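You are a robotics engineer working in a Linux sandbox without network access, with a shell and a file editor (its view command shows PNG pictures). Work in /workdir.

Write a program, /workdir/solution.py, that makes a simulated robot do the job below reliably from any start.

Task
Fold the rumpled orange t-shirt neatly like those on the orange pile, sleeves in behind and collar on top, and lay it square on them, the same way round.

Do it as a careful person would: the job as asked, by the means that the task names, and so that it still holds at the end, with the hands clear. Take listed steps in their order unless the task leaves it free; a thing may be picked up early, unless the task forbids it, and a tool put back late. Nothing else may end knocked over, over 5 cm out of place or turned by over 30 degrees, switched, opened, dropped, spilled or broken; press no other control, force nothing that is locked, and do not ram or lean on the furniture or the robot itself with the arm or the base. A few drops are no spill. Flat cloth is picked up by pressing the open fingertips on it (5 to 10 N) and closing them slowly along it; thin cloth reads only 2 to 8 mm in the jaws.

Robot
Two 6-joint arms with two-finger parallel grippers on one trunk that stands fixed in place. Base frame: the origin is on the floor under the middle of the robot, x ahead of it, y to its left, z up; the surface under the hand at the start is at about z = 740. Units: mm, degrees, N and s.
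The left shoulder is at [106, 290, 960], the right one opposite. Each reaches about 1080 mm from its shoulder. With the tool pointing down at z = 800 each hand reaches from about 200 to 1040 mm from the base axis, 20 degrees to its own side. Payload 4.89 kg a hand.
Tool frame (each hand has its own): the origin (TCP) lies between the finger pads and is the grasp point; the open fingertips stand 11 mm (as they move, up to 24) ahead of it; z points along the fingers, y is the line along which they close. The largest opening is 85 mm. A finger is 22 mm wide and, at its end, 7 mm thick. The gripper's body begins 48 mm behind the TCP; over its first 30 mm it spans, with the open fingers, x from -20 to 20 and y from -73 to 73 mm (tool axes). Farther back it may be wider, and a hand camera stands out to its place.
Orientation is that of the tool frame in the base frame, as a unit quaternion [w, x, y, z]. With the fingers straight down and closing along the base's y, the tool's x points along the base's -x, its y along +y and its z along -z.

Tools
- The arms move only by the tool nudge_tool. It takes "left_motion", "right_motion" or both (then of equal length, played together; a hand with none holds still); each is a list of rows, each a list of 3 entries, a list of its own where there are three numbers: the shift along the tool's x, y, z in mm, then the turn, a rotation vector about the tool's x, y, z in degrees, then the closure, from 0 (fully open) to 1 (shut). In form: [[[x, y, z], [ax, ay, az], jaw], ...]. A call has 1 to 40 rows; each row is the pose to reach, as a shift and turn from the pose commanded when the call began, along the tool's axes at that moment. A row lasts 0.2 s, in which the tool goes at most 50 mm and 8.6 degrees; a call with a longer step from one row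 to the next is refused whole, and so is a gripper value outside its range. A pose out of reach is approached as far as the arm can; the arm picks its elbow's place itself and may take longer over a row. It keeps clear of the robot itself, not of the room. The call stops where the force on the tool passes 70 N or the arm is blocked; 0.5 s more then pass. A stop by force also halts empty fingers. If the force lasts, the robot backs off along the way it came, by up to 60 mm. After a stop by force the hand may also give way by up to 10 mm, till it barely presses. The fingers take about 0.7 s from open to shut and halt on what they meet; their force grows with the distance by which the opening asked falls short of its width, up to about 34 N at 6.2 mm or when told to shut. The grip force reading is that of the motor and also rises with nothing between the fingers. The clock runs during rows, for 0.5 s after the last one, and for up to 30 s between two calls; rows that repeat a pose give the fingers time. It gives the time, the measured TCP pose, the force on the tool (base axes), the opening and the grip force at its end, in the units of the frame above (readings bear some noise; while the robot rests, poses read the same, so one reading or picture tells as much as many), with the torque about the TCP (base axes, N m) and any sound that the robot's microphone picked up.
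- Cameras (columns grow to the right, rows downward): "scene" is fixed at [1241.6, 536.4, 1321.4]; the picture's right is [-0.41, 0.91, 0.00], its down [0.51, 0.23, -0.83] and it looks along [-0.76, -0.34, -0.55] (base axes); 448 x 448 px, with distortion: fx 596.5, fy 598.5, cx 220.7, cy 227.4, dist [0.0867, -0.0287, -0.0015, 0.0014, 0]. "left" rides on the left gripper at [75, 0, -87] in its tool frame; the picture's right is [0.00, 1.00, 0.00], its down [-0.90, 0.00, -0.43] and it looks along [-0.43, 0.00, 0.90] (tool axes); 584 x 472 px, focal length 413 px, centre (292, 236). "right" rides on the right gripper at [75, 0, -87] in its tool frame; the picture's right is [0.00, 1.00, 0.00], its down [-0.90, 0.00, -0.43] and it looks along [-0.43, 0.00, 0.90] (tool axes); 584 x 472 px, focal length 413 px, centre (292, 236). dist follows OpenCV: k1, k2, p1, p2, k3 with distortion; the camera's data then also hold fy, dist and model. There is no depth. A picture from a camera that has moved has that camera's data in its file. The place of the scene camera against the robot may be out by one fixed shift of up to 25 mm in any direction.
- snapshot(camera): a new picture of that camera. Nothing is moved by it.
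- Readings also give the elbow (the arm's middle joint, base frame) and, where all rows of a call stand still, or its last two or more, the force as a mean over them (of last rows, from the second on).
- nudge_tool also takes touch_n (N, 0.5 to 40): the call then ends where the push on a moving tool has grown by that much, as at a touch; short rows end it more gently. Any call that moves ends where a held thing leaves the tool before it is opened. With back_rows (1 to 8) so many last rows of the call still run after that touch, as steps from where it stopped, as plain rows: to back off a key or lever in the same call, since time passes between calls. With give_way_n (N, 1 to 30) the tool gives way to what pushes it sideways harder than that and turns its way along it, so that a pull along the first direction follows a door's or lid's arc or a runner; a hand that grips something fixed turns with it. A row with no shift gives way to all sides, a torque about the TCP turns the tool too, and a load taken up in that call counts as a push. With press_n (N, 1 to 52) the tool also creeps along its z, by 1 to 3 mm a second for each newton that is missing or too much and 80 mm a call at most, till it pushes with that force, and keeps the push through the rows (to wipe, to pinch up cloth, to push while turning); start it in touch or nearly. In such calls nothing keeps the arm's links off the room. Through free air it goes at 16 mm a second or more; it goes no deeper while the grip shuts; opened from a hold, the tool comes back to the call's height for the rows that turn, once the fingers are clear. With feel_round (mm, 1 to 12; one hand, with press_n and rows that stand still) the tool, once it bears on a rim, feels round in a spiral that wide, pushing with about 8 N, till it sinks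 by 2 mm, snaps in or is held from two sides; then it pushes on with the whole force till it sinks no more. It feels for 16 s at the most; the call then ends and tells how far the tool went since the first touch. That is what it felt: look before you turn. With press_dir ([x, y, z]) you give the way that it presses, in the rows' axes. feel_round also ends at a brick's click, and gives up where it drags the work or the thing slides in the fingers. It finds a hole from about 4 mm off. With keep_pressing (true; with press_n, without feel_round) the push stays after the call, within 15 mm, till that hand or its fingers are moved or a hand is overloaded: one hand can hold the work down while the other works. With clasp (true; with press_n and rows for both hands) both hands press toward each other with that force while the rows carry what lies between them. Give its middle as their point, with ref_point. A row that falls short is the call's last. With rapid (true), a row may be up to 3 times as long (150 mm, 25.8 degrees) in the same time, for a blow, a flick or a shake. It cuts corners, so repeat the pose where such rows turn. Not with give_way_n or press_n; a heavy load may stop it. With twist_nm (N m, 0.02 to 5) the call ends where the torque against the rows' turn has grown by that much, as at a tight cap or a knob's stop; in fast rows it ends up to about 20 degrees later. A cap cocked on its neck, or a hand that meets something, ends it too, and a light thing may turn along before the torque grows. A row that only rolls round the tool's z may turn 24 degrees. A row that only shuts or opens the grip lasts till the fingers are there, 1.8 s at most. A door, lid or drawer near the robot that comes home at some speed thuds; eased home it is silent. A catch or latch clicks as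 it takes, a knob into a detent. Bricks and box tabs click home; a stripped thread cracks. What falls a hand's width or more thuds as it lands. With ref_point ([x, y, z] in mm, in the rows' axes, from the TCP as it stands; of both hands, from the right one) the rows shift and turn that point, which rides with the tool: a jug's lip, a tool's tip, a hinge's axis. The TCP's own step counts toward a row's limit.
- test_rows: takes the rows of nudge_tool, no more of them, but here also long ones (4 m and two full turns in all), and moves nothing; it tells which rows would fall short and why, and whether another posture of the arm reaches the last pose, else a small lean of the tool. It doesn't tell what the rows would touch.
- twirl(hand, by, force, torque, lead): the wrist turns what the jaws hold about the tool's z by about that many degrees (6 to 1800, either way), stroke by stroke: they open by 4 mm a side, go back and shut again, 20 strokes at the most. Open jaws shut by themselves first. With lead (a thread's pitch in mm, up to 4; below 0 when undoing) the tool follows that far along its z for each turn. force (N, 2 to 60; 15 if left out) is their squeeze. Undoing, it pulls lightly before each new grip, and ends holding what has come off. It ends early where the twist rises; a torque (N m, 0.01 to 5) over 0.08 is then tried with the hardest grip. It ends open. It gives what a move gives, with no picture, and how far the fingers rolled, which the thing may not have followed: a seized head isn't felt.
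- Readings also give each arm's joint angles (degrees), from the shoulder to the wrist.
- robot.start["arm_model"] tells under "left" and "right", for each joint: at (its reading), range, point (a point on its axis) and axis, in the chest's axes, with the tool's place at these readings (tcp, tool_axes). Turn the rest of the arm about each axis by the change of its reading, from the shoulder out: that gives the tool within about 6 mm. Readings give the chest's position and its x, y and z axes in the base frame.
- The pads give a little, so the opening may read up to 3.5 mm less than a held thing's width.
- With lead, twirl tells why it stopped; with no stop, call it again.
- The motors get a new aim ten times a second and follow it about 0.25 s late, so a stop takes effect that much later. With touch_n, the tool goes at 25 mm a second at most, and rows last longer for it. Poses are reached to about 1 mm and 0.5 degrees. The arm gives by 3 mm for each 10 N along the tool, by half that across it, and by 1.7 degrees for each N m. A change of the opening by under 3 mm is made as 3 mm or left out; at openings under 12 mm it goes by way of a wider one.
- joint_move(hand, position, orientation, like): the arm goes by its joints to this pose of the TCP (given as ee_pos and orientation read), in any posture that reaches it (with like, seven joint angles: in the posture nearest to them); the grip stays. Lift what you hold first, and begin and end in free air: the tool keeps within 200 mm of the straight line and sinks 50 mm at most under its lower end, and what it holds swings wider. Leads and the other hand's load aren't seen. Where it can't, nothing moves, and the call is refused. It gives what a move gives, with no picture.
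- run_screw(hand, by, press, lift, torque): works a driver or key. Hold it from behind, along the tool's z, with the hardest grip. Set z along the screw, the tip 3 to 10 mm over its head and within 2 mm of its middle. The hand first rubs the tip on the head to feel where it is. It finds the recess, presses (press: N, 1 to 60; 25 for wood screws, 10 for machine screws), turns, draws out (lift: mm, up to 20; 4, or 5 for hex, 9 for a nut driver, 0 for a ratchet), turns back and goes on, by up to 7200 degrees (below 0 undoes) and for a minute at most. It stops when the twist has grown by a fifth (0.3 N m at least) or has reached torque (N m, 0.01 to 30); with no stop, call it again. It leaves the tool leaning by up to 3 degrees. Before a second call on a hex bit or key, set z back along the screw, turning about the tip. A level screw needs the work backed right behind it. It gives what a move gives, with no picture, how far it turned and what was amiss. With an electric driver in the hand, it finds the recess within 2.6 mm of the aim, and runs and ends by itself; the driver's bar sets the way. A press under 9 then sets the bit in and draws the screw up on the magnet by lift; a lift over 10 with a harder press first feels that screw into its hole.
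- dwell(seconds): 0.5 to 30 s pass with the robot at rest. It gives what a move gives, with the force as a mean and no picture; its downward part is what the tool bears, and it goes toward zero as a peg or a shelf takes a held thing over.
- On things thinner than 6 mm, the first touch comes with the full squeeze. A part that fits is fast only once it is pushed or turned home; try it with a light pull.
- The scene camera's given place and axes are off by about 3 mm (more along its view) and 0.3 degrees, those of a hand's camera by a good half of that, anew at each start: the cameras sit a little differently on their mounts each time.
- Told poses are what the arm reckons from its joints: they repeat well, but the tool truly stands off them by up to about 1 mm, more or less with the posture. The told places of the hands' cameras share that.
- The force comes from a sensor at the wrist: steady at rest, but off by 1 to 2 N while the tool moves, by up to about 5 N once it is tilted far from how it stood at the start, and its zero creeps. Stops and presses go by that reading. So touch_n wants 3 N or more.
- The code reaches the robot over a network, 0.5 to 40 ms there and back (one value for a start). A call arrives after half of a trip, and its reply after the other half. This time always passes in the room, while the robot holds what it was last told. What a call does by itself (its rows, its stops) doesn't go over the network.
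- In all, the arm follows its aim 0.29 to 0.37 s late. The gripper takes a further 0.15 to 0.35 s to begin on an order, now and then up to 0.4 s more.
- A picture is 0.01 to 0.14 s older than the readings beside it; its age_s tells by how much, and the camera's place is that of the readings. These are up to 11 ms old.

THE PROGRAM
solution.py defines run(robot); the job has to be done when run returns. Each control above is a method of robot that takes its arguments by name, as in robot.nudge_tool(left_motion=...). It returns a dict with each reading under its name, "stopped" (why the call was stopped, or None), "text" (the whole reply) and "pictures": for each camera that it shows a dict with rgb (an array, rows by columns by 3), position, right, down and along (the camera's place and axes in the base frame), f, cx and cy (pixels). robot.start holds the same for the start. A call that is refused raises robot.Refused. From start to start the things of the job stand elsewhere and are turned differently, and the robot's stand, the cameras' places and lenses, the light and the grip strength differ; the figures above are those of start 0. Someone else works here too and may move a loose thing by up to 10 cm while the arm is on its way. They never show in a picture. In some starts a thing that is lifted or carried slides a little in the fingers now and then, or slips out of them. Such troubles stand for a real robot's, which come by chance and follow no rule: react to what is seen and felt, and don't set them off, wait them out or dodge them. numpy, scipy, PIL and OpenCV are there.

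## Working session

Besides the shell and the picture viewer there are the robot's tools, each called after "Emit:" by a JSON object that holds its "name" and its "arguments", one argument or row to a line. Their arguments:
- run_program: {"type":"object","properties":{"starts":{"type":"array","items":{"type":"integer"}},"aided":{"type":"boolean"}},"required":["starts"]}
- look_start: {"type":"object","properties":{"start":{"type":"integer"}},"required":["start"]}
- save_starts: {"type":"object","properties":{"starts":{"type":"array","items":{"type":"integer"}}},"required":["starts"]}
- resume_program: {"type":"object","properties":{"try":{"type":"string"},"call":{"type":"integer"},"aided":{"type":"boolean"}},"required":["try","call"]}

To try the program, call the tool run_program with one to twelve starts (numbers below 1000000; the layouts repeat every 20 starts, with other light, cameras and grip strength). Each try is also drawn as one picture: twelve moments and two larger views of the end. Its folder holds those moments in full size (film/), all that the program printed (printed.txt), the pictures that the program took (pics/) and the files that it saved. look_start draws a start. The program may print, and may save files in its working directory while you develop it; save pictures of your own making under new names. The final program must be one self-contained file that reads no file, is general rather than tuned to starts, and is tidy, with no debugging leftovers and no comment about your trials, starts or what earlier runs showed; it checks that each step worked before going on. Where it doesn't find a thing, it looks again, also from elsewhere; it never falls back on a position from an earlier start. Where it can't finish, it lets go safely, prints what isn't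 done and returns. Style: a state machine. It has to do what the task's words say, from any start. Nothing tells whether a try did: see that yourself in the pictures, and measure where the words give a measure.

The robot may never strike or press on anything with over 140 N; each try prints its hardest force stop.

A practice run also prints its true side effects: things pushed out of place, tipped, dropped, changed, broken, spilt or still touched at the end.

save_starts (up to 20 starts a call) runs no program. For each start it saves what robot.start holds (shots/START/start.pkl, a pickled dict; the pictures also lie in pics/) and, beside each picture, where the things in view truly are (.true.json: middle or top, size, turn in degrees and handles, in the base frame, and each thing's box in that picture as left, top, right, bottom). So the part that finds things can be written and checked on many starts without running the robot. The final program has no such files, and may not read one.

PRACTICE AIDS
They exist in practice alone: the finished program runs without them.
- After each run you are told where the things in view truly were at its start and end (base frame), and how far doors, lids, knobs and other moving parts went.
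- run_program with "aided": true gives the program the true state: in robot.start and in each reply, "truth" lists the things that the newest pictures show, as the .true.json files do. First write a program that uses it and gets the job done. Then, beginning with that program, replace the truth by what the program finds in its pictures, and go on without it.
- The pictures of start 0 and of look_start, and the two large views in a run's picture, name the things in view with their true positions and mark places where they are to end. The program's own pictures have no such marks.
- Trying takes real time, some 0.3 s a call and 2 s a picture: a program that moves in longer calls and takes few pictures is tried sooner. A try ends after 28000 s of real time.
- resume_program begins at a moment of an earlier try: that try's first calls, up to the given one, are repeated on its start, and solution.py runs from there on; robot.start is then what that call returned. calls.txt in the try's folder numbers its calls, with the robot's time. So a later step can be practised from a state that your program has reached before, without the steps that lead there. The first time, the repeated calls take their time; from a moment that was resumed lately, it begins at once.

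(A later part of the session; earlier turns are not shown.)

```bash
cd /workdir; cat src/d_job.py
```

```text
# ---------------------------------------------------------------------------------------------- finding room

class Laying:
    """One way of letting the shirt down, in a frame of its own.

    The hands pass the (offset from `ends` along `across`, height) pairs of `path`, and draw off by `away`.
    The shirt then covers `shape`, of which `corners` must be on the table, and is next pinched at `then`.
    """

    def __init__(self, headings, ends, across, path, corners, shape, then, away=0):
        self.headings, self.across, self.path, self.away = headings, np.array(across), path, away
        self.ends = {hand: np.array(end, float) for hand, end in ends.items()}
        self.corners = np.array(corners, float)
        rim = outline([*shape, shape[0]], step=70)[0]
        self.shape = np.vstack([rim, (rim[::3] + rim.mean(0)) / 2])
        self.reach = {hand: [(*then[hand], 0)] if hand in then else [] for hand in {*ends, *then}}
        for hand, end in self.ends.items():
            self.reach[hand] += [(*(end + offset * self.across), height) for offset, height in path]

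    def waypoints(self, frame, hand):
        return [to(frame(self.ends[hand] + offset * self.across), TABLE_Z + height) for offset, height in self.path]

    def bar_poses(self, frame):
        left, right = self.ends["left"], self.ends["right"]
        return [(frame((left + right) / 2 + offset * self.across), bearing(frame(left) - frame(right)), TABLE_Z + height)
                for offset, height in self.path]


# Where the hands pinch the shirt, in its own coordinates.
SEAM_HOLD = {"left": (15, 222), "right": (568, 229)}
WAIST_HOLD = {"left": (FOLD_U, 202), "right": (FOLD_U, -217)}
SIDE_HOLD = {"left": (FOLD_U + 5, 137), "right": (604, 137)}

STRIP = [(-40, -140), (-40, 140), (540, 140), (540, -140)]
UPPER_PART = [(400, 260), (525, 345), (690, 90), (690, -90), (525, -345), (400, -260)]
DROPPING = {hand: Laying([90 * SIDE[hand]], {hand: (0, 0)}, (1, 0), [(60, 720), (420, 40)], STRIP, STRIP, {"left": (0, 0)})
            for hand in HANDS}
TRAILING = Laying([90], {"left": (0, 0)}, (1, 0), [(20, 790), (200, 660), (710, 136), (770, 120)],
                  STRIP, STRIP, {"right": (40, -50)})
SPREADING = Laying(range(-15, 16, 5), {"left": (0, 360), "right": (0, -360)}, (1, 0),
                   [(460, 506), (460, 426), (280, 196), (100, 46), (0, 12)],
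                   corners=[(0, 360), (470, 90), (400, -230), (120, -370)],
                   shape=[(0, 360), (470, 90), (400, -230), (250, -370), (0, -370)], then={"left": (-15, 340), "right": (420, -35)})
FLATTENING = {side: Laying(range(-90, -64, 5), {"left": (15, 0), "right": (568, 0)}, (0, side),
                           [(-253, 640), (-273, 540), (127, 100), (227, 12)],
                           corners=[(0, -237), (0, 237), (620, 237), (620, -200)],
                           shape=[(0, -237), (0, 237), *UPPER_PART], then=WAIST_HOLD) for side in (1, -1)}
HALVING = Laying((-65, -70, -75, -80), WAIST_HOLD, (1, 0), [(440, 430), (450, 355), (380, 305), (160, 80), (90, 30), (0, 14)],
                 corners=[(FOLD_U, -237), (FOLD_U, 237), (690, 237), (690, -237)],
                 shape=[(FOLD_U, -237), (FOLD_U, 237), *UPPER_PART], then=SIDE_HOLD, away=-20)
STACKING = Laying([0], {"left": (-169, 0), "right": (105, 0)}, (0, 1),
                  [(offset, PILE_Z - TABLE_Z + height) for offset, height in
                   [(70, 530), (65, 480), (-143, 284), (-85, 252), (53, 117), (112, 15)]],
                  corners=CORNERS * (PILE_HALF - 20), shape=CORNERS * PILE_HALF, then={}, away=20)


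class Bench:
    """The table top and the pile on it. Weighs places by what hangs over, lies too near the pile or is hard to reach."""

    DEPTH = 850
    NEAREST_X = 335
    OUT_OF_REACH = 2500
    SLIDING = 600

    def __init__(self, edges, pile):
        self.near, self.left, self.right = edges
        self.pile = pile

    @classmethod
    def strain(cls, hand, xy, height=0):
        z = np.broadcast_to(TABLE_Z + height, xy.shape[:-1])
        _, tilt, spare = posture(hand, np.concatenate([xy, z[..., None]], -1))
        return (3 * np.maximum(0, 40 - spare) ** 2 + 10 * np.maximum(0, cls.NEAREST_X - xy[..., 0]) ** 2
                + (height < 30) * (12 * tilt + 0.3 * tilt ** 2))

    def cost(self, laying, origins, heading, pile=None):
        def placed(points):
            return origins[:, None] + Frame.at((0, 0), heading)(points)

        x, y = np.moveaxis(placed(laying.corners), -1, 0)
        room = np.min([x - self.near, self.near + self.DEPTH - x, self.left - y, y - self.right], 0).min(1)
        cost = np.maximum(0, 20 - room) ** 2 + 0.3 * np.maximum(0, 80 - room)
        if pile is not None:
            gap = (np.abs(pile.local(placed(laying.shape))) - PILE_HALF).max(-1).min(1)
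            cost += np.maximum(0, 50 - gap) ** 2 + 0.5 * np.maximum(0, 110 - gap)
        for hand, points in laying.reach.items():
            points = np.array(points)
            cost += self.strain(hand, placed(points[:, :2]), points[:, 2]).sum(1)
            cost += 0.05 * np.linalg.norm(placed(points[:1, :2])[:, 0] - FOOT[:2] * [1, SIDE[hand]], axis=1)
        return cost

    @staticmethod
    def crowding(laying, frame):
        """What it costs to keep the arms apart along a laying."""
        if len(laying.ends) < 2:
            return 0
        cost = 0
        for offset, height in [*laying.path, np.add(laying.path[-1], (laying.away, Arms.DRAW_UP))]:
            gaps, overstretch = try_leans({hand: np.r_[frame(end + offset * laying.across), TABLE_Z + height, np.zeros(4)]
                                           for hand, end in laying.ends.items()})
            leaning = (0.01 if height > 160 else 0.5) * (LEAN_OPTIONS ** 2).sum(1)
            cost += (3 * np.maximum(0, 26 - gaps) ** 2 + 100 * overstretch + leaning).min()
        return cost

    def cheapest(self, laying, frames, costs):
        """The best of some frames for a laying, crowding included, and its cost."""
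        best, tried = (None, np.inf), []
        for index in np.argsort(costs):
            if costs[index] > best[1] or len(tried) > 25:
                break
            frame = frames(index)
            if all(frame.heading != other.heading or np.linalg.norm(frame.origin - other.origin) > 30 for other in tried):
                tried.append(frame)
                best = min(best, (frame, costs[index] + self.crowding(laying, frame)), key=lambda option: option[1])
        return best

    def place(self, laying, pile=None):
        """The best frame for a laying beside the pile, and its cost."""
        origins = np.mgrid[250:900:12, self.right:self.left + 400:12].reshape(2, -1).T
        costs = np.concatenate([self.cost(laying, origins, heading, pile or self.pile) for heading in laying.headings])
        return self.cheapest(laying, lambda i: Frame.at(origins[i % len(origins)], laying.headings[i // len(origins)]), costs)

    def pile_within_reach(self):
        """Where the pile is to stand for both hands to reach over it; the pile itself if it need not be slid."""
        slides = [(length, turn) for length in range(60, 500, 20) for turn in range(-20, 21, 10)]
        piles = [self.pile] + [self.pile.shifted(length * toward(self.pile.heading + 90 + turn)) for length, turn in slides]
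        costs = self.cost(STACKING, np.array([pile.origin for pile in piles]), self.pile.heading)
        costs[1:] += [self.SLIDING + length + 3 * abs(turn) for length, turn in slides]
        return self.cheapest(STACKING, piles.__getitem__, costs)[0]

    def pile_out_of_the_way(self):
        """Where the pile is to stand to leave room for spreading the shirt; the pile itself if it need not be slid."""
        def cost(pile):
            slide = np.linalg.norm(pile.origin - self.pile.origin)
            return (self.cost(STACKING, pile.origin[None], pile.heading)[0] + self.place(SPREADING, pile)[1]
                    + slide + self.SLIDING * (slide > 0))

        return min([self.pile] + [self.pile.shifted(-length * self.pile.axes[1]) for length in (150, 230, 310, 390)], key=cost)


# ---------------------------------------------------------------------------------------------- the job

class Job:
    """The state machine. Each state does one step and returns the next state, or None when the job is done."""

    MOST_STEPS = 50
    PILE_SEEN = 0.72
    SHEAR = 22    # how far the fingers go before the pile follows them
    SOME_PRINT, WHOLE_PRINT = 100, 800

    def __init__(self, robot):
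        self.arms = Arms(robot)
        self.middle = (self.arms.xy("left")[1] + self.arms.xy("right")[1]) / 2
        self.bench = None
        self.home = None      # where the pile stood before it was slid
        self.focus = None     # where the shirt was last laid
        self.corner = None    # where a corner of it is known to lie
        self.shirt = None     # its pose, as last seen
        self.spots = None     # where each hand is to pinch it
        self.side = 1         # 1 if that pose has its left side at positive v, -1 if its right side
        self.pictures = []

    def run(self):
        state = self.survey
        try:
            for _ in range(self.MOST_STEPS):
                try:
                    state = state()
                except Trouble as trouble:
                    print(f"{state.__name__}: {trouble}")
                    state = self.recover
                if state is None:
                    print("The shirt lies folded on the pile.")
                    return
            raise Impossible("it did not come out neat in the tries allowed")
        except Impossible as reason:
            print(f"The shirt is not folded on the pile: {reason}.")
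            self.give_up()

    # ------------------------------------------------------------------------------------------ looking

    def survey(self):
        """Photographs the whole table and finds the pile and the table's edges."""
        self.pictures = []
        for middle, shift in ((self.middle, 0), (self.middle - 200, 120), (self.middle + 200, 120)):
            for x, apart in ((400, 200), (660, 200), (660, 580), (400, 580)):
                self.pictures += self.arms.photograph({hand: (x + shift, middle + SIDE[hand] * apart) for hand in HANDS})
            pile, quality = Chart(self.pictures, PILE_Z - 4).fit(PILE, 1e5)
            if quality > self.PILE_SEEN:
                self.bench = Bench(Chart(self.pictures).table_edges(pile.origin), pile)
                return self.make_room
            if self.bench:  # the shirt hides the pile
                return self.judge
        raise Impossible("the pile was not found")

    def look(self):
        """Photographs the shirt where it was laid, and the pile."""
        x, y = self.focus
        self.pictures = []
        for shift in (-190, 20):
            self.pictures += self.arms.photograph({hand: (x + shift, y + SIDE[hand] * 190) for hand in HANDS})
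        return self.judge if self.find_pile(self.bench.pile) else self.survey

    def find_pile(self, expected, z=PILE_Z - 4, least=PILE_SEEN):
        """Measures the pile's pose near where it is expected. Tells whether it was there."""
        pictures = self.arms.photograph({"right": expected((-140, 0))})
        pile, quality = Chart(pictures, z).refine(PILE, Frame.at(expected.origin, expected.heading), 1e5)
        if quality > least:
            self.bench.pile = pile
        return quality > least

    def judge(self):
        """Tells from the newest pictures how the shirt lies, and so what is to be done with it."""
        chart = Chart(self.pictures, pile=self.bench.pile)
        for shape, mirrors, least in ((HALVED, (1,), 0.8), (FLAT, (1,), 0.75), (SPREAD, (1, -1), 0.6)):
            self.shirt, quality = chart.fit(shape, 400, mirrors)
            if quality > least:
                break
        else:
            return self.unfold
        ink, mark = chart.lettering(self.shirt, np.array([PRINT_U, 0]), 70)
        even = ink > self.WHOLE_PRINT and abs(mark[1]) < 25
        if shape is HALVED:
            return self.stack if even and self.aim_at(SIDE_HOLD, chart) else self.unfold
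        if shape is FLAT and even and self.aim_at(WAIST_HOLD, chart):
            return self.halve

        # A flat shirt that lies face down is lifted by the seam last held, an uneven one by the other.
        face_up = ink > self.SOME_PRINT
        if shape is FLAT and self.corner is not None and (self.shirt.local(self.corner)[1] > 0) == face_up:
            self.shirt = self.shirt.mirrored()
        self.side = int(self.shirt.mirror) * (1 if face_up else -1)
        self.corner = chart.corner(self.shirt((0, HALF_WIDTH)), unit(self.shirt((-4, 3)) - self.shirt.origin))
        if self.corner is not None and self.aim_at({**SEAM_HOLD, "left": self.shirt.local(self.corner)}, chart):
            return self.flatten
        return self.unfold

    def aim_at(self, hold, chart):
        """Notes where a hold lies on the table. Tells whether there is cloth there and both hands can get at it."""
        spots = self.spots = {hand: self.shirt(hold[hand]) for hand in HANDS}
        gaps, overstretch = try_leans({hand: np.r_[spots[hand], TABLE_Z, 0, 0, 0, 0] for hand in HANDS})
        return (all(Bench.strain(hand, spots[hand]) < Bench.OUT_OF_REACH for hand in HANDS)
                and chart.sample(chart.cloth, list(spots.values())).min() > 0.5
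                and np.any((gaps > 10) & (overstretch == 0)) and abs(wrap(self.shirt.heading + 70)) < 75)

    def inspect(self):
        """Checks that the shirt lies square on the pile, print and collar up, with nothing sticking out."""
        pile = self.bench.pile
        self.pictures = []
        for spot in ((-170, 120), (-170, -120), (60, -120), (60, 120)):
            self.pictures += self.arms.photograph({"right": pile(spot)})
        chart = Chart(self.pictures, PILE_Z + 10)
        cloth = pile.local(chart.shirt(chart.footprint))
        overhang = (np.abs(cloth) - PILE_HALF).max(initial=0)
        ink, mark = Chart(self.pictures, PILE_Z + 28).lettering(pile, np.zeros(2), 60)
        if overhang < 25 and ink > self.WHOLE_PRINT and np.abs(mark).max() < 28:
            return self.put_pile_back
        print("inspect: the shirt does not lie square on the pile")
        return self.fetch

    # ------------------------------------------------------------------------------------------ folding

    def take(self, ridge, opening, end):
        """Pinches the shirt at the spots aimed at with both hands, which are then to turn to the bar pose `end`."""
        spots = self.spots
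        centre = self.shirt(self.shirt.local(list(spots.values())).mean(0) * [1, 0])
        turn = wrap(end[1] - bearing(spots["left"] - spots["right"]))
        self.arms.pinch({hand: (spot, unit(centre - spot)) for hand, spot in spots.items()},
                        self.shirt.heading + ridge, opening, turn)

    def unfold(self):
        """Hangs the shirt from a corner, trails it on the table, takes its tail and spreads it along that diagonal."""
        arms = self.arms
        tips = [tip for tip in Chart(self.pictures, TABLE_Z + 3, self.bench.pile).tips()
                if Bench.strain("left", tip[0]) < Bench.OUT_OF_REACH]
        if not tips:
            return self.fetch
        if self.corner is not None:
            tips.sort(key=lambda tip: np.linalg.norm(tip[0] - self.corner))
        self.corner = None
        trail, spread = self.bench.place(TRAILING)[0], self.bench.place(SPREADING)[0]
        arms.pinch({"left": tips[0]}, bearing(tips[0][1]), 30)
        hang, *down = TRAILING.waypoints(trail, "left")
        arms.go({"left": [to(z=TABLE_Z + 136), to(trail((80, 0)), TABLE_Z + 486), hang]}, 450, 1200, settle=2)
        arms.go({"left": down}, 400, 1200)

        for view in ((100, 60), (200, 140), (-20, -40)):
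            tail = Chart(arms.photograph({"right": trail(view)}), pile=self.bench.pile).far_end(arms.xy("left"))
            if tail is not None:
                break
        else:
            raise Trouble("the shirt's tail was not seen")
        arms.pinch({"right": (tail, trail.axes[0])}, trail.heading + 90, 40)

        hang, *down = SPREADING.bar_poses(spread)
        bar = Bar(arms)
        bar.lift(hang, upright=0.35, speed=400)
        bar.pull_taut(hang, 800)
        bar.move(down, speed=350)
        self.corner = arms.xy("right")
        arms.release()
        self.focus = spread((230, 0))
        return self.look

    def flatten(self):
        """Lifts the shirt by one side seam and lays it flat, face up."""
        laying = FLATTENING[self.side]
        flat = self.bench.place(laying)[0]
        hang, *down = laying.bar_poses(flat)
        self.take(0, 32, hang)
        bar = Bar(self.arms, stretch=8)
        bar.lift(hang, speed=400, settle=1)
        bar.move(down, speed=350)
        self.corner = self.arms.xy("left")
        self.arms.release()
        self.focus = flat((FOLD_U, 0))
        return self.look

    def halve(self):
        """Lifts the shirt across its middle and lays it down with the hem behind the shoulders."""
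        half = self.bench.place(HALVING, self.bench.pile_within_reach())[0]
        hang, *down = HALVING.bar_poses(half)
        self.take(90, 32, hang)
        bar = Bar(self.arms, stretch=5)
        bar.lift(hang, speed=400, settle=2)
        bar.move(down, speed=300)
        self.arms.release(away=HALVING.away * half.axes[0])
        self.corner, self.focus = None, half((PRINT_U, 0))
        return self.look

    def stack(self):
        """Lifts the halved shirt along its left third and lets it down on the pile to and fro, sleeves underneath."""
        goal = self.bench.pile_within_reach()
        if goal is not self.bench.pile:
            self.drag_pile(goal)
            return self.look
        hang, *down = STACKING.bar_poses(goal)
        self.take(0, 60, hang)  # a wide pinch takes the hem underneath as well
        bar = Bar(self.arms, stretch=5)
        bar.lift(hang, upright=0.4, speed=350, push=700, settle=3)
        bar.move(down[:2], speed=220)
        bar.move(down[2:], speed=220)
        self.arms.release(away=STACKING.away * goal.axes[1])
        return self.inspect

    # ------------------------------------------------------------------------------------------ moving the pile

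    def make_room(self):
        """Slides the pile aside if it stands where the shirt has to be spread."""
        goal = self.bench.pile_out_of_the_way()
        if goal is self.bench.pile or self.home is not None:
            return self.judge
        self.drag_pile(goal)
        return self.survey

    def drag_pile(self, goal):
        """Slides the bare pile by pressing the fingertips on its top."""
        arms, pile = self.arms, self.bench.pile
        self.home = self.home or pile
        yaw = posture("right", [*pile.origin, PILE_Z])[0]
        arms.travel({"left": arms.aside("left", goal.origin), "right": to(pile.origin, PILE_Z + 60, yaw=yaw, opening=WIDE_OPEN)})
        arms.go({"right": [to(z=PILE_Z - fingers_short(WIDE_OPEN))]}, speed=200, push=1200)
        end = goal.origin + self.SHEAR * unit(goal.origin - pile.origin)
        arms.go({"right": [to(end)]}, speed=90, push=120, press_n=10)
        self.bench.pile = goal

    def push_pile(self, goal):
        """Slides the pile by pushing on its side, in line with its middle, so that the shirt on it is not touched."""
        arms, pile = self.arms, self.bench.pile
        way = pile.local(goal.origin)
        shares = np.abs(way) / (PILE_HALF + 11)
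        normal = -np.sign(way) * (shares == shares.max()) @ pile.axes
        contact = pile(-way / shares.max())
        yaw = bearing(normal) + 180 * (normal @ toward(posture("right", [*contact, TABLE_Z])[0]) < 0)
        arms.travel({"left": arms.aside("left", goal.origin),
                     "right": to(contact + 45 * normal, PILE_Z + 90, yaw=wrap(yaw), opening=70)})
        arms.go({"right": [to(z=TABLE_Z + 12 - fingers_short(70))]}, speed=200, push=1200)
        end = contact + goal.origin - pile.origin
        arms.go({"right": [to(contact), to(end)]}, speed=80, push=200)
        arms.go({"right": [to(end + 35 * normal)]}, speed=150)
        self.bench.pile = Frame(goal.origin, pile.axes)

    def put_pile_back(self):
        """Pushes the pile back to where it stood, if it was slid."""
        for _ in range(3):
            if self.home is None or np.linalg.norm(self.bench.pile.origin - self.home.origin) < 22:
                return None
            self.push_pile(self.home)
            self.find_pile(self.bench.pile, PILE_Z + 15, 0.4)
        print("The pile may not be quite back in its place.")
        return None

    # ------------------------------------------------------------------------------------------ starting over

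    def fetch(self):
        """Takes the shirt with the right hand from on or beyond the pile, to set it down where both hands reach it."""
        pile = self.bench.pile
        tips = [tip for tip in Chart(self.pictures, TABLE_Z + 3, pile).tips() if Bench.strain("right", tip[0]) < Bench.OUT_OF_REACH]
        spot, z = (tips[0], TABLE_Z) if tips else ((pile((60, 60)), -pile.axes[1]), PILE_Z + 10)
        self.arms.pinch({"right": spot}, bearing(spot[1]), 40, z=z)
        return self.recover

    def recover(self):
        """Sets down what is still held, and looks the table over again."""
        self.set_down()
        return self.survey

    def set_down(self):
        arms = self.arms
        arms.holding = {hand for hand in arms.holding if arms.width(hand) >= arms.EMPTY}
        if len(arms.holding) == 2:
            arms.release(hands=["right"])
        for hand in set(arms.holding):
            idle, = set(HANDS) - {hand}
            place = self.bench.place(DROPPING[hand])[0]
            hang, down = DROPPING[hand].waypoints(place, hand)
            rise = to(z=max(arms.state[hand][2], TABLE_Z + 300))
            arms.go({hand: [rise, hang], idle: [rise, arms.aside(idle, place.origin)]}, 400, 1200, settle=2)
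            arms.go({hand: [down]}, 350, 1200)
            arms.release()
            self.corner = place.origin

    def give_up(self):
        """Lets go of the shirt on the table, puts the pile back and lifts the hands clear."""
        arms = self.arms
        for step in (self.set_down, arms.release, self.put_pile_back,
                     lambda: arms.travel({hand: arms.aside(hand, (0, 0)) for hand in HANDS})):
            try:
                step()
            except Trouble as trouble:
                print(f"while clearing up: {trouble}")


def run(robot):
    Job(robot).run()
```

```bash
cd /workdir; cat src/a_head.py src/b_arms.py
```

```text
"""Folds a rumpled t-shirt like those on the pile and lays it square on them.

The shirt is worked in five holds. After each the robot looks, and what it sees picks the next state:

  heap     one hand lifts a corner; the other takes the tail, and they spread the shirt along that diagonal
  spread   it is lifted by one side seam and laid out flat, face up
  flat     it is lifted across its middle and laid down with the hem behind the shoulders
  halved   it is lifted along one side and let down on the pile so that both sleeves go in behind
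  stacked  the result is checked, and the pile is slid home if it had to be moved into reach

Units are mm, degrees, N and s, in the robot's base frame.
"""
import cv2
import numpy as np
from scipy import ndimage
from scipy.spatial.transform import Rotation

HANDS = ("left", "right")
SIDE = {"left": 1.0, "right": -1.0}
UP = np.array([0.0, 0.0, 1.0])
TABLE_Z = 740.0
PILE_Z = 779.0


class Trouble(Exception):
    """A step did not work; the hands are cleared and the robot looks again."""


class Impossible(Exception):
    """The job cannot be finished."""


# ---------------------------------------------------------------------------------------------- geometry

def unit(v):
    v = np.asarray(v, float)
    return v / np.linalg.norm(v, axis=-1, keepdims=True)


def dot(a, b):
    return (a * b).sum(-1)


def bearing(v):
    return float(np.degrees(np.arctan2(v[1], v[0])))


def toward(degrees):
    return np.stack([np.cos(np.radians(degrees)), np.sin(np.radians(degrees))], -1)


def wrap(degrees, period=360):
    return (degrees + period / 2) % period - period / 2


class Frame:
    """A place and a pair of axes on the table. Calling it turns its own coordinates into the base frame's."""

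    def __init__(self, origin, axes):
        self.origin = np.asarray(origin, float)
        self.axes = np.asarray(axes, float)

    @classmethod
    def at(cls, origin, heading, mirror=1):
        return cls(origin, [toward(heading), mirror * toward(heading + 90)])

    def __call__(self, points):
        return np.asarray(points, float) @ self.axes + self.origin

    def local(self, points):
        return (np.asarray(points, float) - self.origin) @ np.linalg.inv(self.axes)

    def shifted(self, by):
        return Frame(self.origin + by, self.axes)

    def mirrored(self):
        return Frame(self.origin, self.axes * [[1], [-1]])

    @property
    def heading(self):
        return bearing(self.axes[0])

    @property
    def mirror(self):
        return np.sign(np.linalg.det(self.axes))


# ---------------------------------------------------------------------------------------------- the arms' shape
# A hand's state is (x, y, z, yaw, tilt, lean, opening): the place of the fingertips, the turn about the vertical,
# the least tilt of the fingers away from the arm's foot, their lean to the side, and the gap between them.
# The right arm is reckoned as a mirrored left one.

STATE = {"x": 0, "y": 1, "z": 2, "yaw": 3, "tilt": 4, "lean": 5, "opening": 6}
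FINGERS_DOWN = Rotation.from_euler("y", 180, degrees=True)
FOOT = np.array([60.0, 420.0, 960.0])
UPPER_ARM, FOREARM, WRIST_SIDE, WRIST_DROP = 425.0, 392.0, 134.0, 100.0
TIP = 24.0
HAND = 242.0 + TIP
STRETCHED = 805.0
WIDE_OPEN = 85.0
LINK_RADII = np.array([88.0, 95, 38, 43, 43, 45, 25, 25])
LEANS = {"left": np.array([(tilt, lean) for tilt in range(0, 71, 10) for lean in (0, -10, -20, -30)]),
         "right": np.array([(0, lean) for lean in (0, 10, 20, 30)])}
LEAN_PAIRS = np.indices([len(LEANS[hand]) for hand in HANDS]).reshape(2, -1)
LEAN_OPTIONS = np.hstack([LEANS[hand][picks] for hand, picks in zip(HANDS, LEAN_PAIRS)]).astype(float)


def fingers_short(opening):
    """How much less far open fingertips stand out than shut ones."""
    return 57 - np.sqrt(57 ** 2 - max(opening / 2 - 6, 0) ** 2)


def posture(hand, tips):
    """For fingertip places: the bearing of the arm, the tilt needed to get there, and the reach to spare."""
    x, y, height = np.moveaxis(np.asarray(tips, float) * [1, SIDE[hand], 1] - FOOT, -1, 0)
    across = np.maximum(np.hypot(x, y), 150)
    heading = SIDE[hand] * (np.arctan2(y, x) + np.arcsin(WRIST_SIDE / across))
    out = np.sqrt(across ** 2 - WRIST_SIDE ** 2)
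    span, wrist = np.hypot(out, height), np.hypot(WRIST_DROP, HAND)
    bend = np.arccos(np.clip((span ** 2 + wrist ** 2 - STRETCHED ** 2) / (2 * span * wrist), -1, 1))
    tilt = np.maximum(0, np.arctan2(height, out) - bend + np.arctan2(HAND, WRIST_DROP))
    return np.degrees(heading), np.degrees(tilt), STRETCHED + wrist - span


def wrist_of(tips, pointing):
    """The two corners of the left wrist, the normal of the arm's plane, and how far the arm is stretched."""
    lower = tips - HAND * pointing
    x, y, _ = np.moveaxis(lower - FOOT, -1, 0)
    angle = np.arctan2(y, x) + np.arcsin(np.minimum(1, WRIST_SIDE / np.hypot(x, y)))
    normal = np.stack([-np.sin(angle), np.cos(angle), 0 * angle], -1)
    upper = lower - WRIST_DROP * unit(np.cross(pointing, normal))
    return lower, upper, normal, np.linalg.norm(upper + WRIST_SIDE * normal - FOOT, axis=-1)


def tool_poses(hand, states):
    """Tool positions and rotations for hand states, tilted outward as far as the reach demands."""
    mirror = np.array([1, SIDE[hand], 1])
    heading, least, _ = posture(hand, states[:, :3])
    forward = np.column_stack([toward(heading), 0 * heading])
    hinge = np.cross(forward, UP)
    leaning = states[:, 5:6] * forward
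    tilts = np.maximum(least, states[:, 4])[:, None] + np.arange(0, 40, 4.0)
    turns = tilts[..., None] * hinge[:, None] + leaning[:, None]
    pointing = Rotation.from_rotvec(turns.reshape(-1, 3), degrees=True).apply(-UP).reshape(turns.shape)
    spans = np.minimum.accumulate(wrist_of((states[:, :3] * mirror)[:, None], pointing * mirror)[3], axis=1)
    tilt = np.array([np.interp(-max(STRETCHED + 0.5, s[-1] + 0.01), -s, t) for s, t in zip(spans, tilts)])
    rotations = (Rotation.from_rotvec(tilt[:, None] * hinge + leaning, degrees=True)
                 * Rotation.from_rotvec(states[:, 3:4] * UP, degrees=True) * FINGERS_DOWN)
    return states[:, :3] - TIP * rotations.apply(UP), rotations


def links(hand, states):
    """The axes of the arm's links, hand and camera for hand states, and how far the arm is stretched."""
    mirror = np.array([1, SIDE[hand], 1])
    tool, rotations = tool_poses(hand, states)
    tool, x, z = tool * mirror, rotations.apply([1, 0, 0]) * mirror, rotations.apply(UP) * mirror
    lower, upper, normal, span = wrist_of(tool + TIP * z, z)
    forward = np.cross(normal, UP)
    rise = np.arctan2(upper[:, 2] - FOOT[2], dot(upper - FOOT, forward))
    rise += np.arccos(np.clip((span ** 2 + UPPER_ARM ** 2 - FOREARM ** 2) / (2 * UPPER_ARM * span), -1, 1))
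    elbow = FOOT + UPPER_ARM * (np.cos(rise)[:, None] * forward + np.sin(rise)[:, None] * UP)
    camera = tool + 75 * x - 87 * z
    axes = [(FOOT - 138 * normal, elbow - 138 * normal), (elbow - 147 * normal, elbow - 27 * normal),
            (elbow - 7 * normal, upper + 127 * normal), (upper + 137 * normal, upper),
            (upper + (upper - lower) / 5, lower), (lower - 20 * z, lower + 170 * z),
            (tool - 50 * z, tool + 10 * z), (camera, camera - 25 * z)]
    return np.array(axes).transpose(2, 0, 1, 3) * mirror, span


def clearance(left, right):
    """The least gap between the two arms' links."""
    points = left[:, :, :1] + np.linspace(0, 1, 7)[:, None] * (left[:, :, 1:] - left[:, :, :1])
    start = right[:, None, None, :, 0]
    along = right[:, None, None, :, 1] - start
    offset = points[:, :, :, None] - start
    share = np.clip(dot(offset, along) / dot(along, along), 0, 1)
    distance = np.linalg.norm(offset - share[..., None] * along, axis=-1).min(2)
    return (distance - LINK_RADII[:, None] - LINK_RADII).min((1, 2))


def try_leans(states):
    """For one state of each hand and every pair of leans: the gap between the arms and any overstretch."""
    axes, spans = [], []
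    for hand, picks in zip(HANDS, LEAN_PAIRS):
        leaning = np.tile(states[hand], (len(LEANS[hand]), 1))
        leaning[:, 4:6] = LEANS[hand]
        link_axes, span = links(hand, leaning)
        axes.append(link_axes[picks])
        spans.append(span[picks])
    return clearance(*axes), np.maximum(0, np.maximum(*spans) - STRETCHED - 2)


def keep_apart(paths):
    """Fills in how the wrists lean along a path of both hands, so that the arms clear each other."""
    steps = np.maximum(*[np.linalg.norm(np.diff(path[:, :3], axis=0), axis=1) for path in paths.values()])
    travel = np.r_[0, np.cumsum(steps + 1e-3)]
    stops = np.unique(np.r_[np.searchsorted(travel, np.arange(0, travel[-1], 40)), len(travel) - 1])
    for path in paths.values():
        path[:, 4:6] = path[0, 4:6] * np.maximum(0, 1 - travel / min(travel[-1], 200))[:, None]
    if clearance(*[links(hand, paths[hand][stops])[0] for hand in HANDS]).min() > 16:
        return
    first = np.r_[paths["left"][0, 4:6], paths["right"][0, 4:6]]
    change = 3 * ((LEAN_OPTIONS[:, None] - LEAN_OPTIONS) ** 2).sum(-1)
    cost = 3 * ((LEAN_OPTIONS - first) ** 2).sum(1)
    came_from = []
    for stop in stops[1:]:
        gap, overstretch = try_leans({hand: paths[hand][stop] for hand in HANDS})
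        upright = 0.3 if paths["left"][stop, 2] > TABLE_Z + 120 else 5
        came_from.append((cost[:, None] + change).argmin(0))
        cost = (cost[:, None] + change).min(0) + upright * (LEAN_OPTIONS ** 2).sum(1)
        cost += 100 * np.maximum(0, 20 - gap) ** 2 + 1e4 * overstretch
    picks = [cost.argmin()]
    for choices in came_from[:0:-1]:
        picks.insert(0, choices[picks[0]])
    leans = np.vstack([first, LEAN_OPTIONS[picks]])
    for column in range(4):
        paths[HANDS[column // 2]][:, 4 + column % 2] = np.interp(travel, travel[stops], leans[:, column])


def to(xy=None, z=None, **more):
    """A waypoint: the parts of a hand's state that are to change."""
    if xy is not None:
        more.update(x=xy[0], y=xy[1])
    if z is not None:
        more.update(z=z)
    return more


# ---------------------------------------------------------------------------------------------- moving

class Arms:
    """Moves the hands along waypoints, and pinches, holds and lets go of cloth."""

    ROW_TIME = 0.2
    PINCH_FORCE = 7
    EMPTY = 0.8
    DRAW_UP = 70

    def __init__(self, robot):
        self.robot = robot
        self.readings = dict(robot.start)
        self.holding = set()
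        self.state = {hand: np.r_[np.zeros(6), min(self.width(hand), WIDE_OPEN)] for hand in HANDS}
        self.aim = {}
        for hand in HANDS:
            self.take_bearings(hand)

    def width(self, hand):
        return self.readings[hand + "_width"]

    def force(self, hand):
        return np.array(self.readings[hand + "_ft_force"], float)

    def xy(self, hand):
        return self.state[hand][:2].copy()

    def take_bearings(self, hand):
        """Sets the hand's state to its measured pose."""
        position = np.array(self.readings[hand + "_ee_pos"], float)
        rotation = Rotation.from_quat(np.roll(self.readings[hand + "_orientation"], -1))
        state = np.r_[position + TIP * rotation.apply(UP), 0, self.state[hand][4:]]
        turn = (FINGERS_DOWN * tool_poses(hand, state[None])[1][0].inv() * rotation * FINGERS_DOWN).apply([1, 0, 0])
        heading = posture(hand, state[:3])[0]
        state[3] = heading + wrap(bearing(turn) - heading)
        self.state[hand], self.aim[hand] = state, (position, rotation)

    def play(self, rows, **options):
        """Sends rows of hand states. Raises Trouble if they are stopped, fall short or lose the cloth."""
        for first in range(0, len(next(iter(rows.values()))), 40):
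            call, ends = dict(options), {}
            for hand, states in rows.items():
                states = states[first:first + 40]
                positions, rotations = tool_poses(hand, states)
                position, rotation = self.aim[hand]
                shifts = rotation.inv().apply(positions - position)
                turns = (rotation.inv() * rotations).as_rotvec(degrees=True)
                jaws = np.clip(1 - states[:, 6] / WIDE_OPEN, 0, 1)
                call[hand + "_motion"] = [list(row) for row in zip(shifts.tolist(), turns.tolist(), jaws.tolist())]
                ends[hand] = states[-1].copy(), (positions[-1], rotations[-1])
                if self.strides(np.vstack([position, positions]), Rotation.concatenate([rotation, rotations])).max() > 49:
                    call["rapid"] = True
            try:
                reply = self.robot.nudge_tool(**call)
            except self.robot.Refused as refusal:
                raise Trouble(f"a move was refused: {refusal}")
            self.readings.update(reply)
            miss = 0
            for hand in rows:
                self.state[hand], self.aim[hand] = ends[hand]
                off = np.linalg.norm(reply[hand + "_ee_pos"] - self.aim[hand][0])
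                if reply["stopped"] or "press_n" in options or off > 12 or any("out of reach" in key for key in reply):
                    self.take_bearings(hand)
                miss = max(miss, off)
            if any(self.width(hand) < self.EMPTY for hand in self.holding):
                raise Trouble("the shirt slipped from a hand")
            if reply["stopped"] or miss > 45:
                raise Trouble(reply["stopped"] or "a move fell short")

    @staticmethod
    def strides(positions, rotations):
        """Length of each step between poses, a turn counting as the shift that takes as long."""
        turns = np.degrees((rotations[:-1].inv() * rotations[1:]).magnitude())
        return np.maximum(np.linalg.norm(np.diff(positions, axis=0), axis=1), 5.9 * turns)

    def go(self, ways, speed=650, push=1800, settle=0, **options):
        """Takes each hand through its waypoints, all in step, speeding up and slowing down evenly."""
        paths = {}
        for hand, waypoints in ways.items():
            knots = [self.state[hand]]
            for waypoint in waypoints:
                knots.append(knots[-1].copy())
                knots[-1][[STATE[name] for name in waypoint]] = list(waypoint.values())
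                heading = posture(hand, knots[-1][:3])[0]
                knots[-1][3] = np.clip(knots[-1][3], heading - 160, heading + 160)
            at = np.linspace(0, len(waypoints), 121)
            paths[hand] = np.column_stack([np.interp(at, range(len(knots)), part) for part in np.transpose(knots)])
        if len(paths) == 2:
            keep_apart(paths)
        travel = np.r_[0, np.cumsum(np.max([self.strides(*tool_poses(*item)) for item in paths.items()], 0) + 1e-4)]
        length = travel[-1]
        speed = min(speed, np.sqrt(length * push))
        ramp = speed / push
        duration = length / speed + ramp
        t = np.linspace(0, duration, int(np.ceil(duration / self.ROW_TIME)) + 1)[1:]
        done = np.select([t < ramp, t > duration - ramp], [push * t ** 2 / 2, length - push * (duration - t) ** 2 / 2],
                         speed * (t - ramp / 2))
        done = np.r_[done, [length] * settle]
        self.play({hand: np.column_stack([np.interp(done, travel, part) for part in path.T])
                   for hand, path in paths.items()}, **options)

    def travel(self, goals, **options):
        """Takes empty hands to their goals, rising clear of the table first."""
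        self.go({hand: [to(z=max(self.state[hand][2], TABLE_Z + 170)), goal] for hand, goal in goals.items()}, **options)

    def aside(self, hand, work):
        """A goal that keeps a hand out of the way of the other one's work."""
        y = max(450, SIDE[hand] * work[1] + 450)
        return to((420, SIDE[hand] * y), TABLE_Z + 360, yaw=0, opening=WIDE_OPEN)

    def photograph(self, spots):
        """Pictures from above the spots (by hand), or from as near to there as the hands can point down."""
        goals = {}
        for hand, (x, y) in spots.items():
            x, z = max(x, 380), TABLE_Z + 520
            while posture(hand, [x, y, z])[1] > 0:
                if z > TABLE_Z + 390:
                    z -= 20
                else:
                    x, y = x - 10, y + 25 * np.sign(SIDE[hand] * FOOT[1] - y)
            goals[hand] = to((x, y), z, yaw=0, opening=WIDE_OPEN)
        if len(goals) == 1 and not self.holding:
            idle, = set(HANDS) - set(goals)
            goals[idle] = self.aside(idle, (x, y))
        self.travel(goals, settle=1)
        return [self.robot.snapshot(camera=hand)["pictures"][hand] for hand in spots]

    @staticmethod
    def pinch_yaw(hand, spot, ridge, turn, opening):
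        """The yaw that raises a ridge nearest to the one wanted with level fingertips, and leaves room to turn."""
        heading, tilt, _ = posture(hand, [*spot, TABLE_Z])
        room = np.degrees(np.arcsin(min(1, 2 / (opening * np.sin(np.radians(tilt)) + 1e-6))))
        off = np.clip(wrap(ridge - heading, 180), -room, room)
        return heading - turn / 2 + wrap(off + turn / 2, 180)

    def pinch(self, spots, ridge, opening, turn=0, z=TABLE_Z):
        """Pinches up a ridge of cloth at each hand's (spot, inward direction), trying again farther in on a miss."""
        for attempt in range(3):
            gap = opening + 6 * attempt
            todo = {hand: spot + 8 * attempt * inward for hand, (spot, inward) in spots.items() if hand not in self.holding}
            goals = {hand: to(spot, z + 60, yaw=self.pinch_yaw(hand, spot, ridge, turn, gap), opening=gap)
                     for hand, spot in todo.items()}
            if attempt:
                self.go({hand: [to(z=z + 40), goal] for hand, goal in goals.items()})
            else:
                work = next(iter(todo.values()))
                self.travel({**{hand: self.aside(hand, work) for hand in HANDS if hand not in self.holding}, **goals})
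            self.go({hand: [to(z=z + 3 - fingers_short(gap))] for hand in todo}, speed=200, push=1200)
            gaps = gap * np.r_[1, np.linspace(1, 0, 9), 0, 0, 0]
            rows = {hand: np.tile(self.state[hand], (len(gaps), 1)) for hand in todo}
            for states in rows.values():
                states[:, 6] = gaps
                states[1::2, :2] += 1.5 * toward(states[0, 3])  # a slight rub keeps the fingers from sticking
            self.play(rows, press_n=self.PINCH_FORCE)
            if any(self.width(hand) > 5 for hand in todo):  # cloth may be trapped under the tips, not between them
                self.go({hand: [to(z=z + 20)] for hand in todo}, settle=2)
            self.holding |= {hand for hand in todo if self.width(hand) >= self.EMPTY}
            if self.holding >= set(spots):
                return
        raise Trouble("the fingers caught no cloth")

    def release(self, away=(0, 0), hands=HANDS):
        """Opens the hands that hold cloth and draws them up out of it."""
        rows = {hand: np.tile(self.state[hand], (5, 1)) for hand in self.holding & set(hands)}
        self.holding -= set(rows)
        for states in rows.values():
            states[:, 6] = 40
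            states[1:, 2] += self.DRAW_UP * np.array([0.1, 0.35, 0.7, 1])
            states[1:, :2] += np.outer([0.35, 0.7, 0.9, 1], away)
        if rows:
            self.play(rows)


class Bar:
    """Both hands carrying one line of the shirt. Its poses are (middle, bearing from right to left hand, z)."""

    def __init__(self, arms, stretch=0):
        self.arms = arms
        line = arms.xy("left") - arms.xy("right")
        self.length = np.linalg.norm(line) + stretch
        self.yaw = {hand: arms.state[hand][3] for hand in HANDS}
        self.start = (arms.xy("left") + arms.xy("right")) / 2, bearing(line), min(arms.state[h][2] for h in HANDS)

    def move(self, poses, speed, push=1200, settle=0):
        ways = {hand: [] for hand in HANDS}
        for middle, angle, z in poses:
            turn = wrap(angle - self.start[1])
            for hand in HANDS:
                ways[hand].append(to(middle + SIDE[hand] * self.length / 2 * toward(angle), z, yaw=self.yaw[hand] + turn))
        self.arms.go(ways, speed, push, settle)

    def lift(self, pose, upright=0.25, **pace):
        """Rises to a pose, straight up for the first share of the way."""
        (middle, angle, z), (end_middle, end_angle, end_z) = self.start, pose
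        shares = np.linspace(0, 1, 7)[1:]
        self.move([(middle + across * (end_middle - middle), angle + across * wrap(end_angle - angle), z + up * (end_z - z))
                   for across, up in zip(np.maximum(0, (shares - upright) / (1 - upright)), np.minimum(1, 1.3 * shares))],
                  **pace)

    def pull_taut(self, pose, longest):
        """Draws the hands apart in short steps till the cloth between them pulls."""
        def tension():
            return (self.arms.force("right") - self.arms.force("left"))[:2] @ toward(pose[1]) / 2

        slack = tension()
        while self.length < longest and tension() - slack < 1.2:
            self.length += 24
            self.move([pose], speed=450)
        self.length -= 10
```

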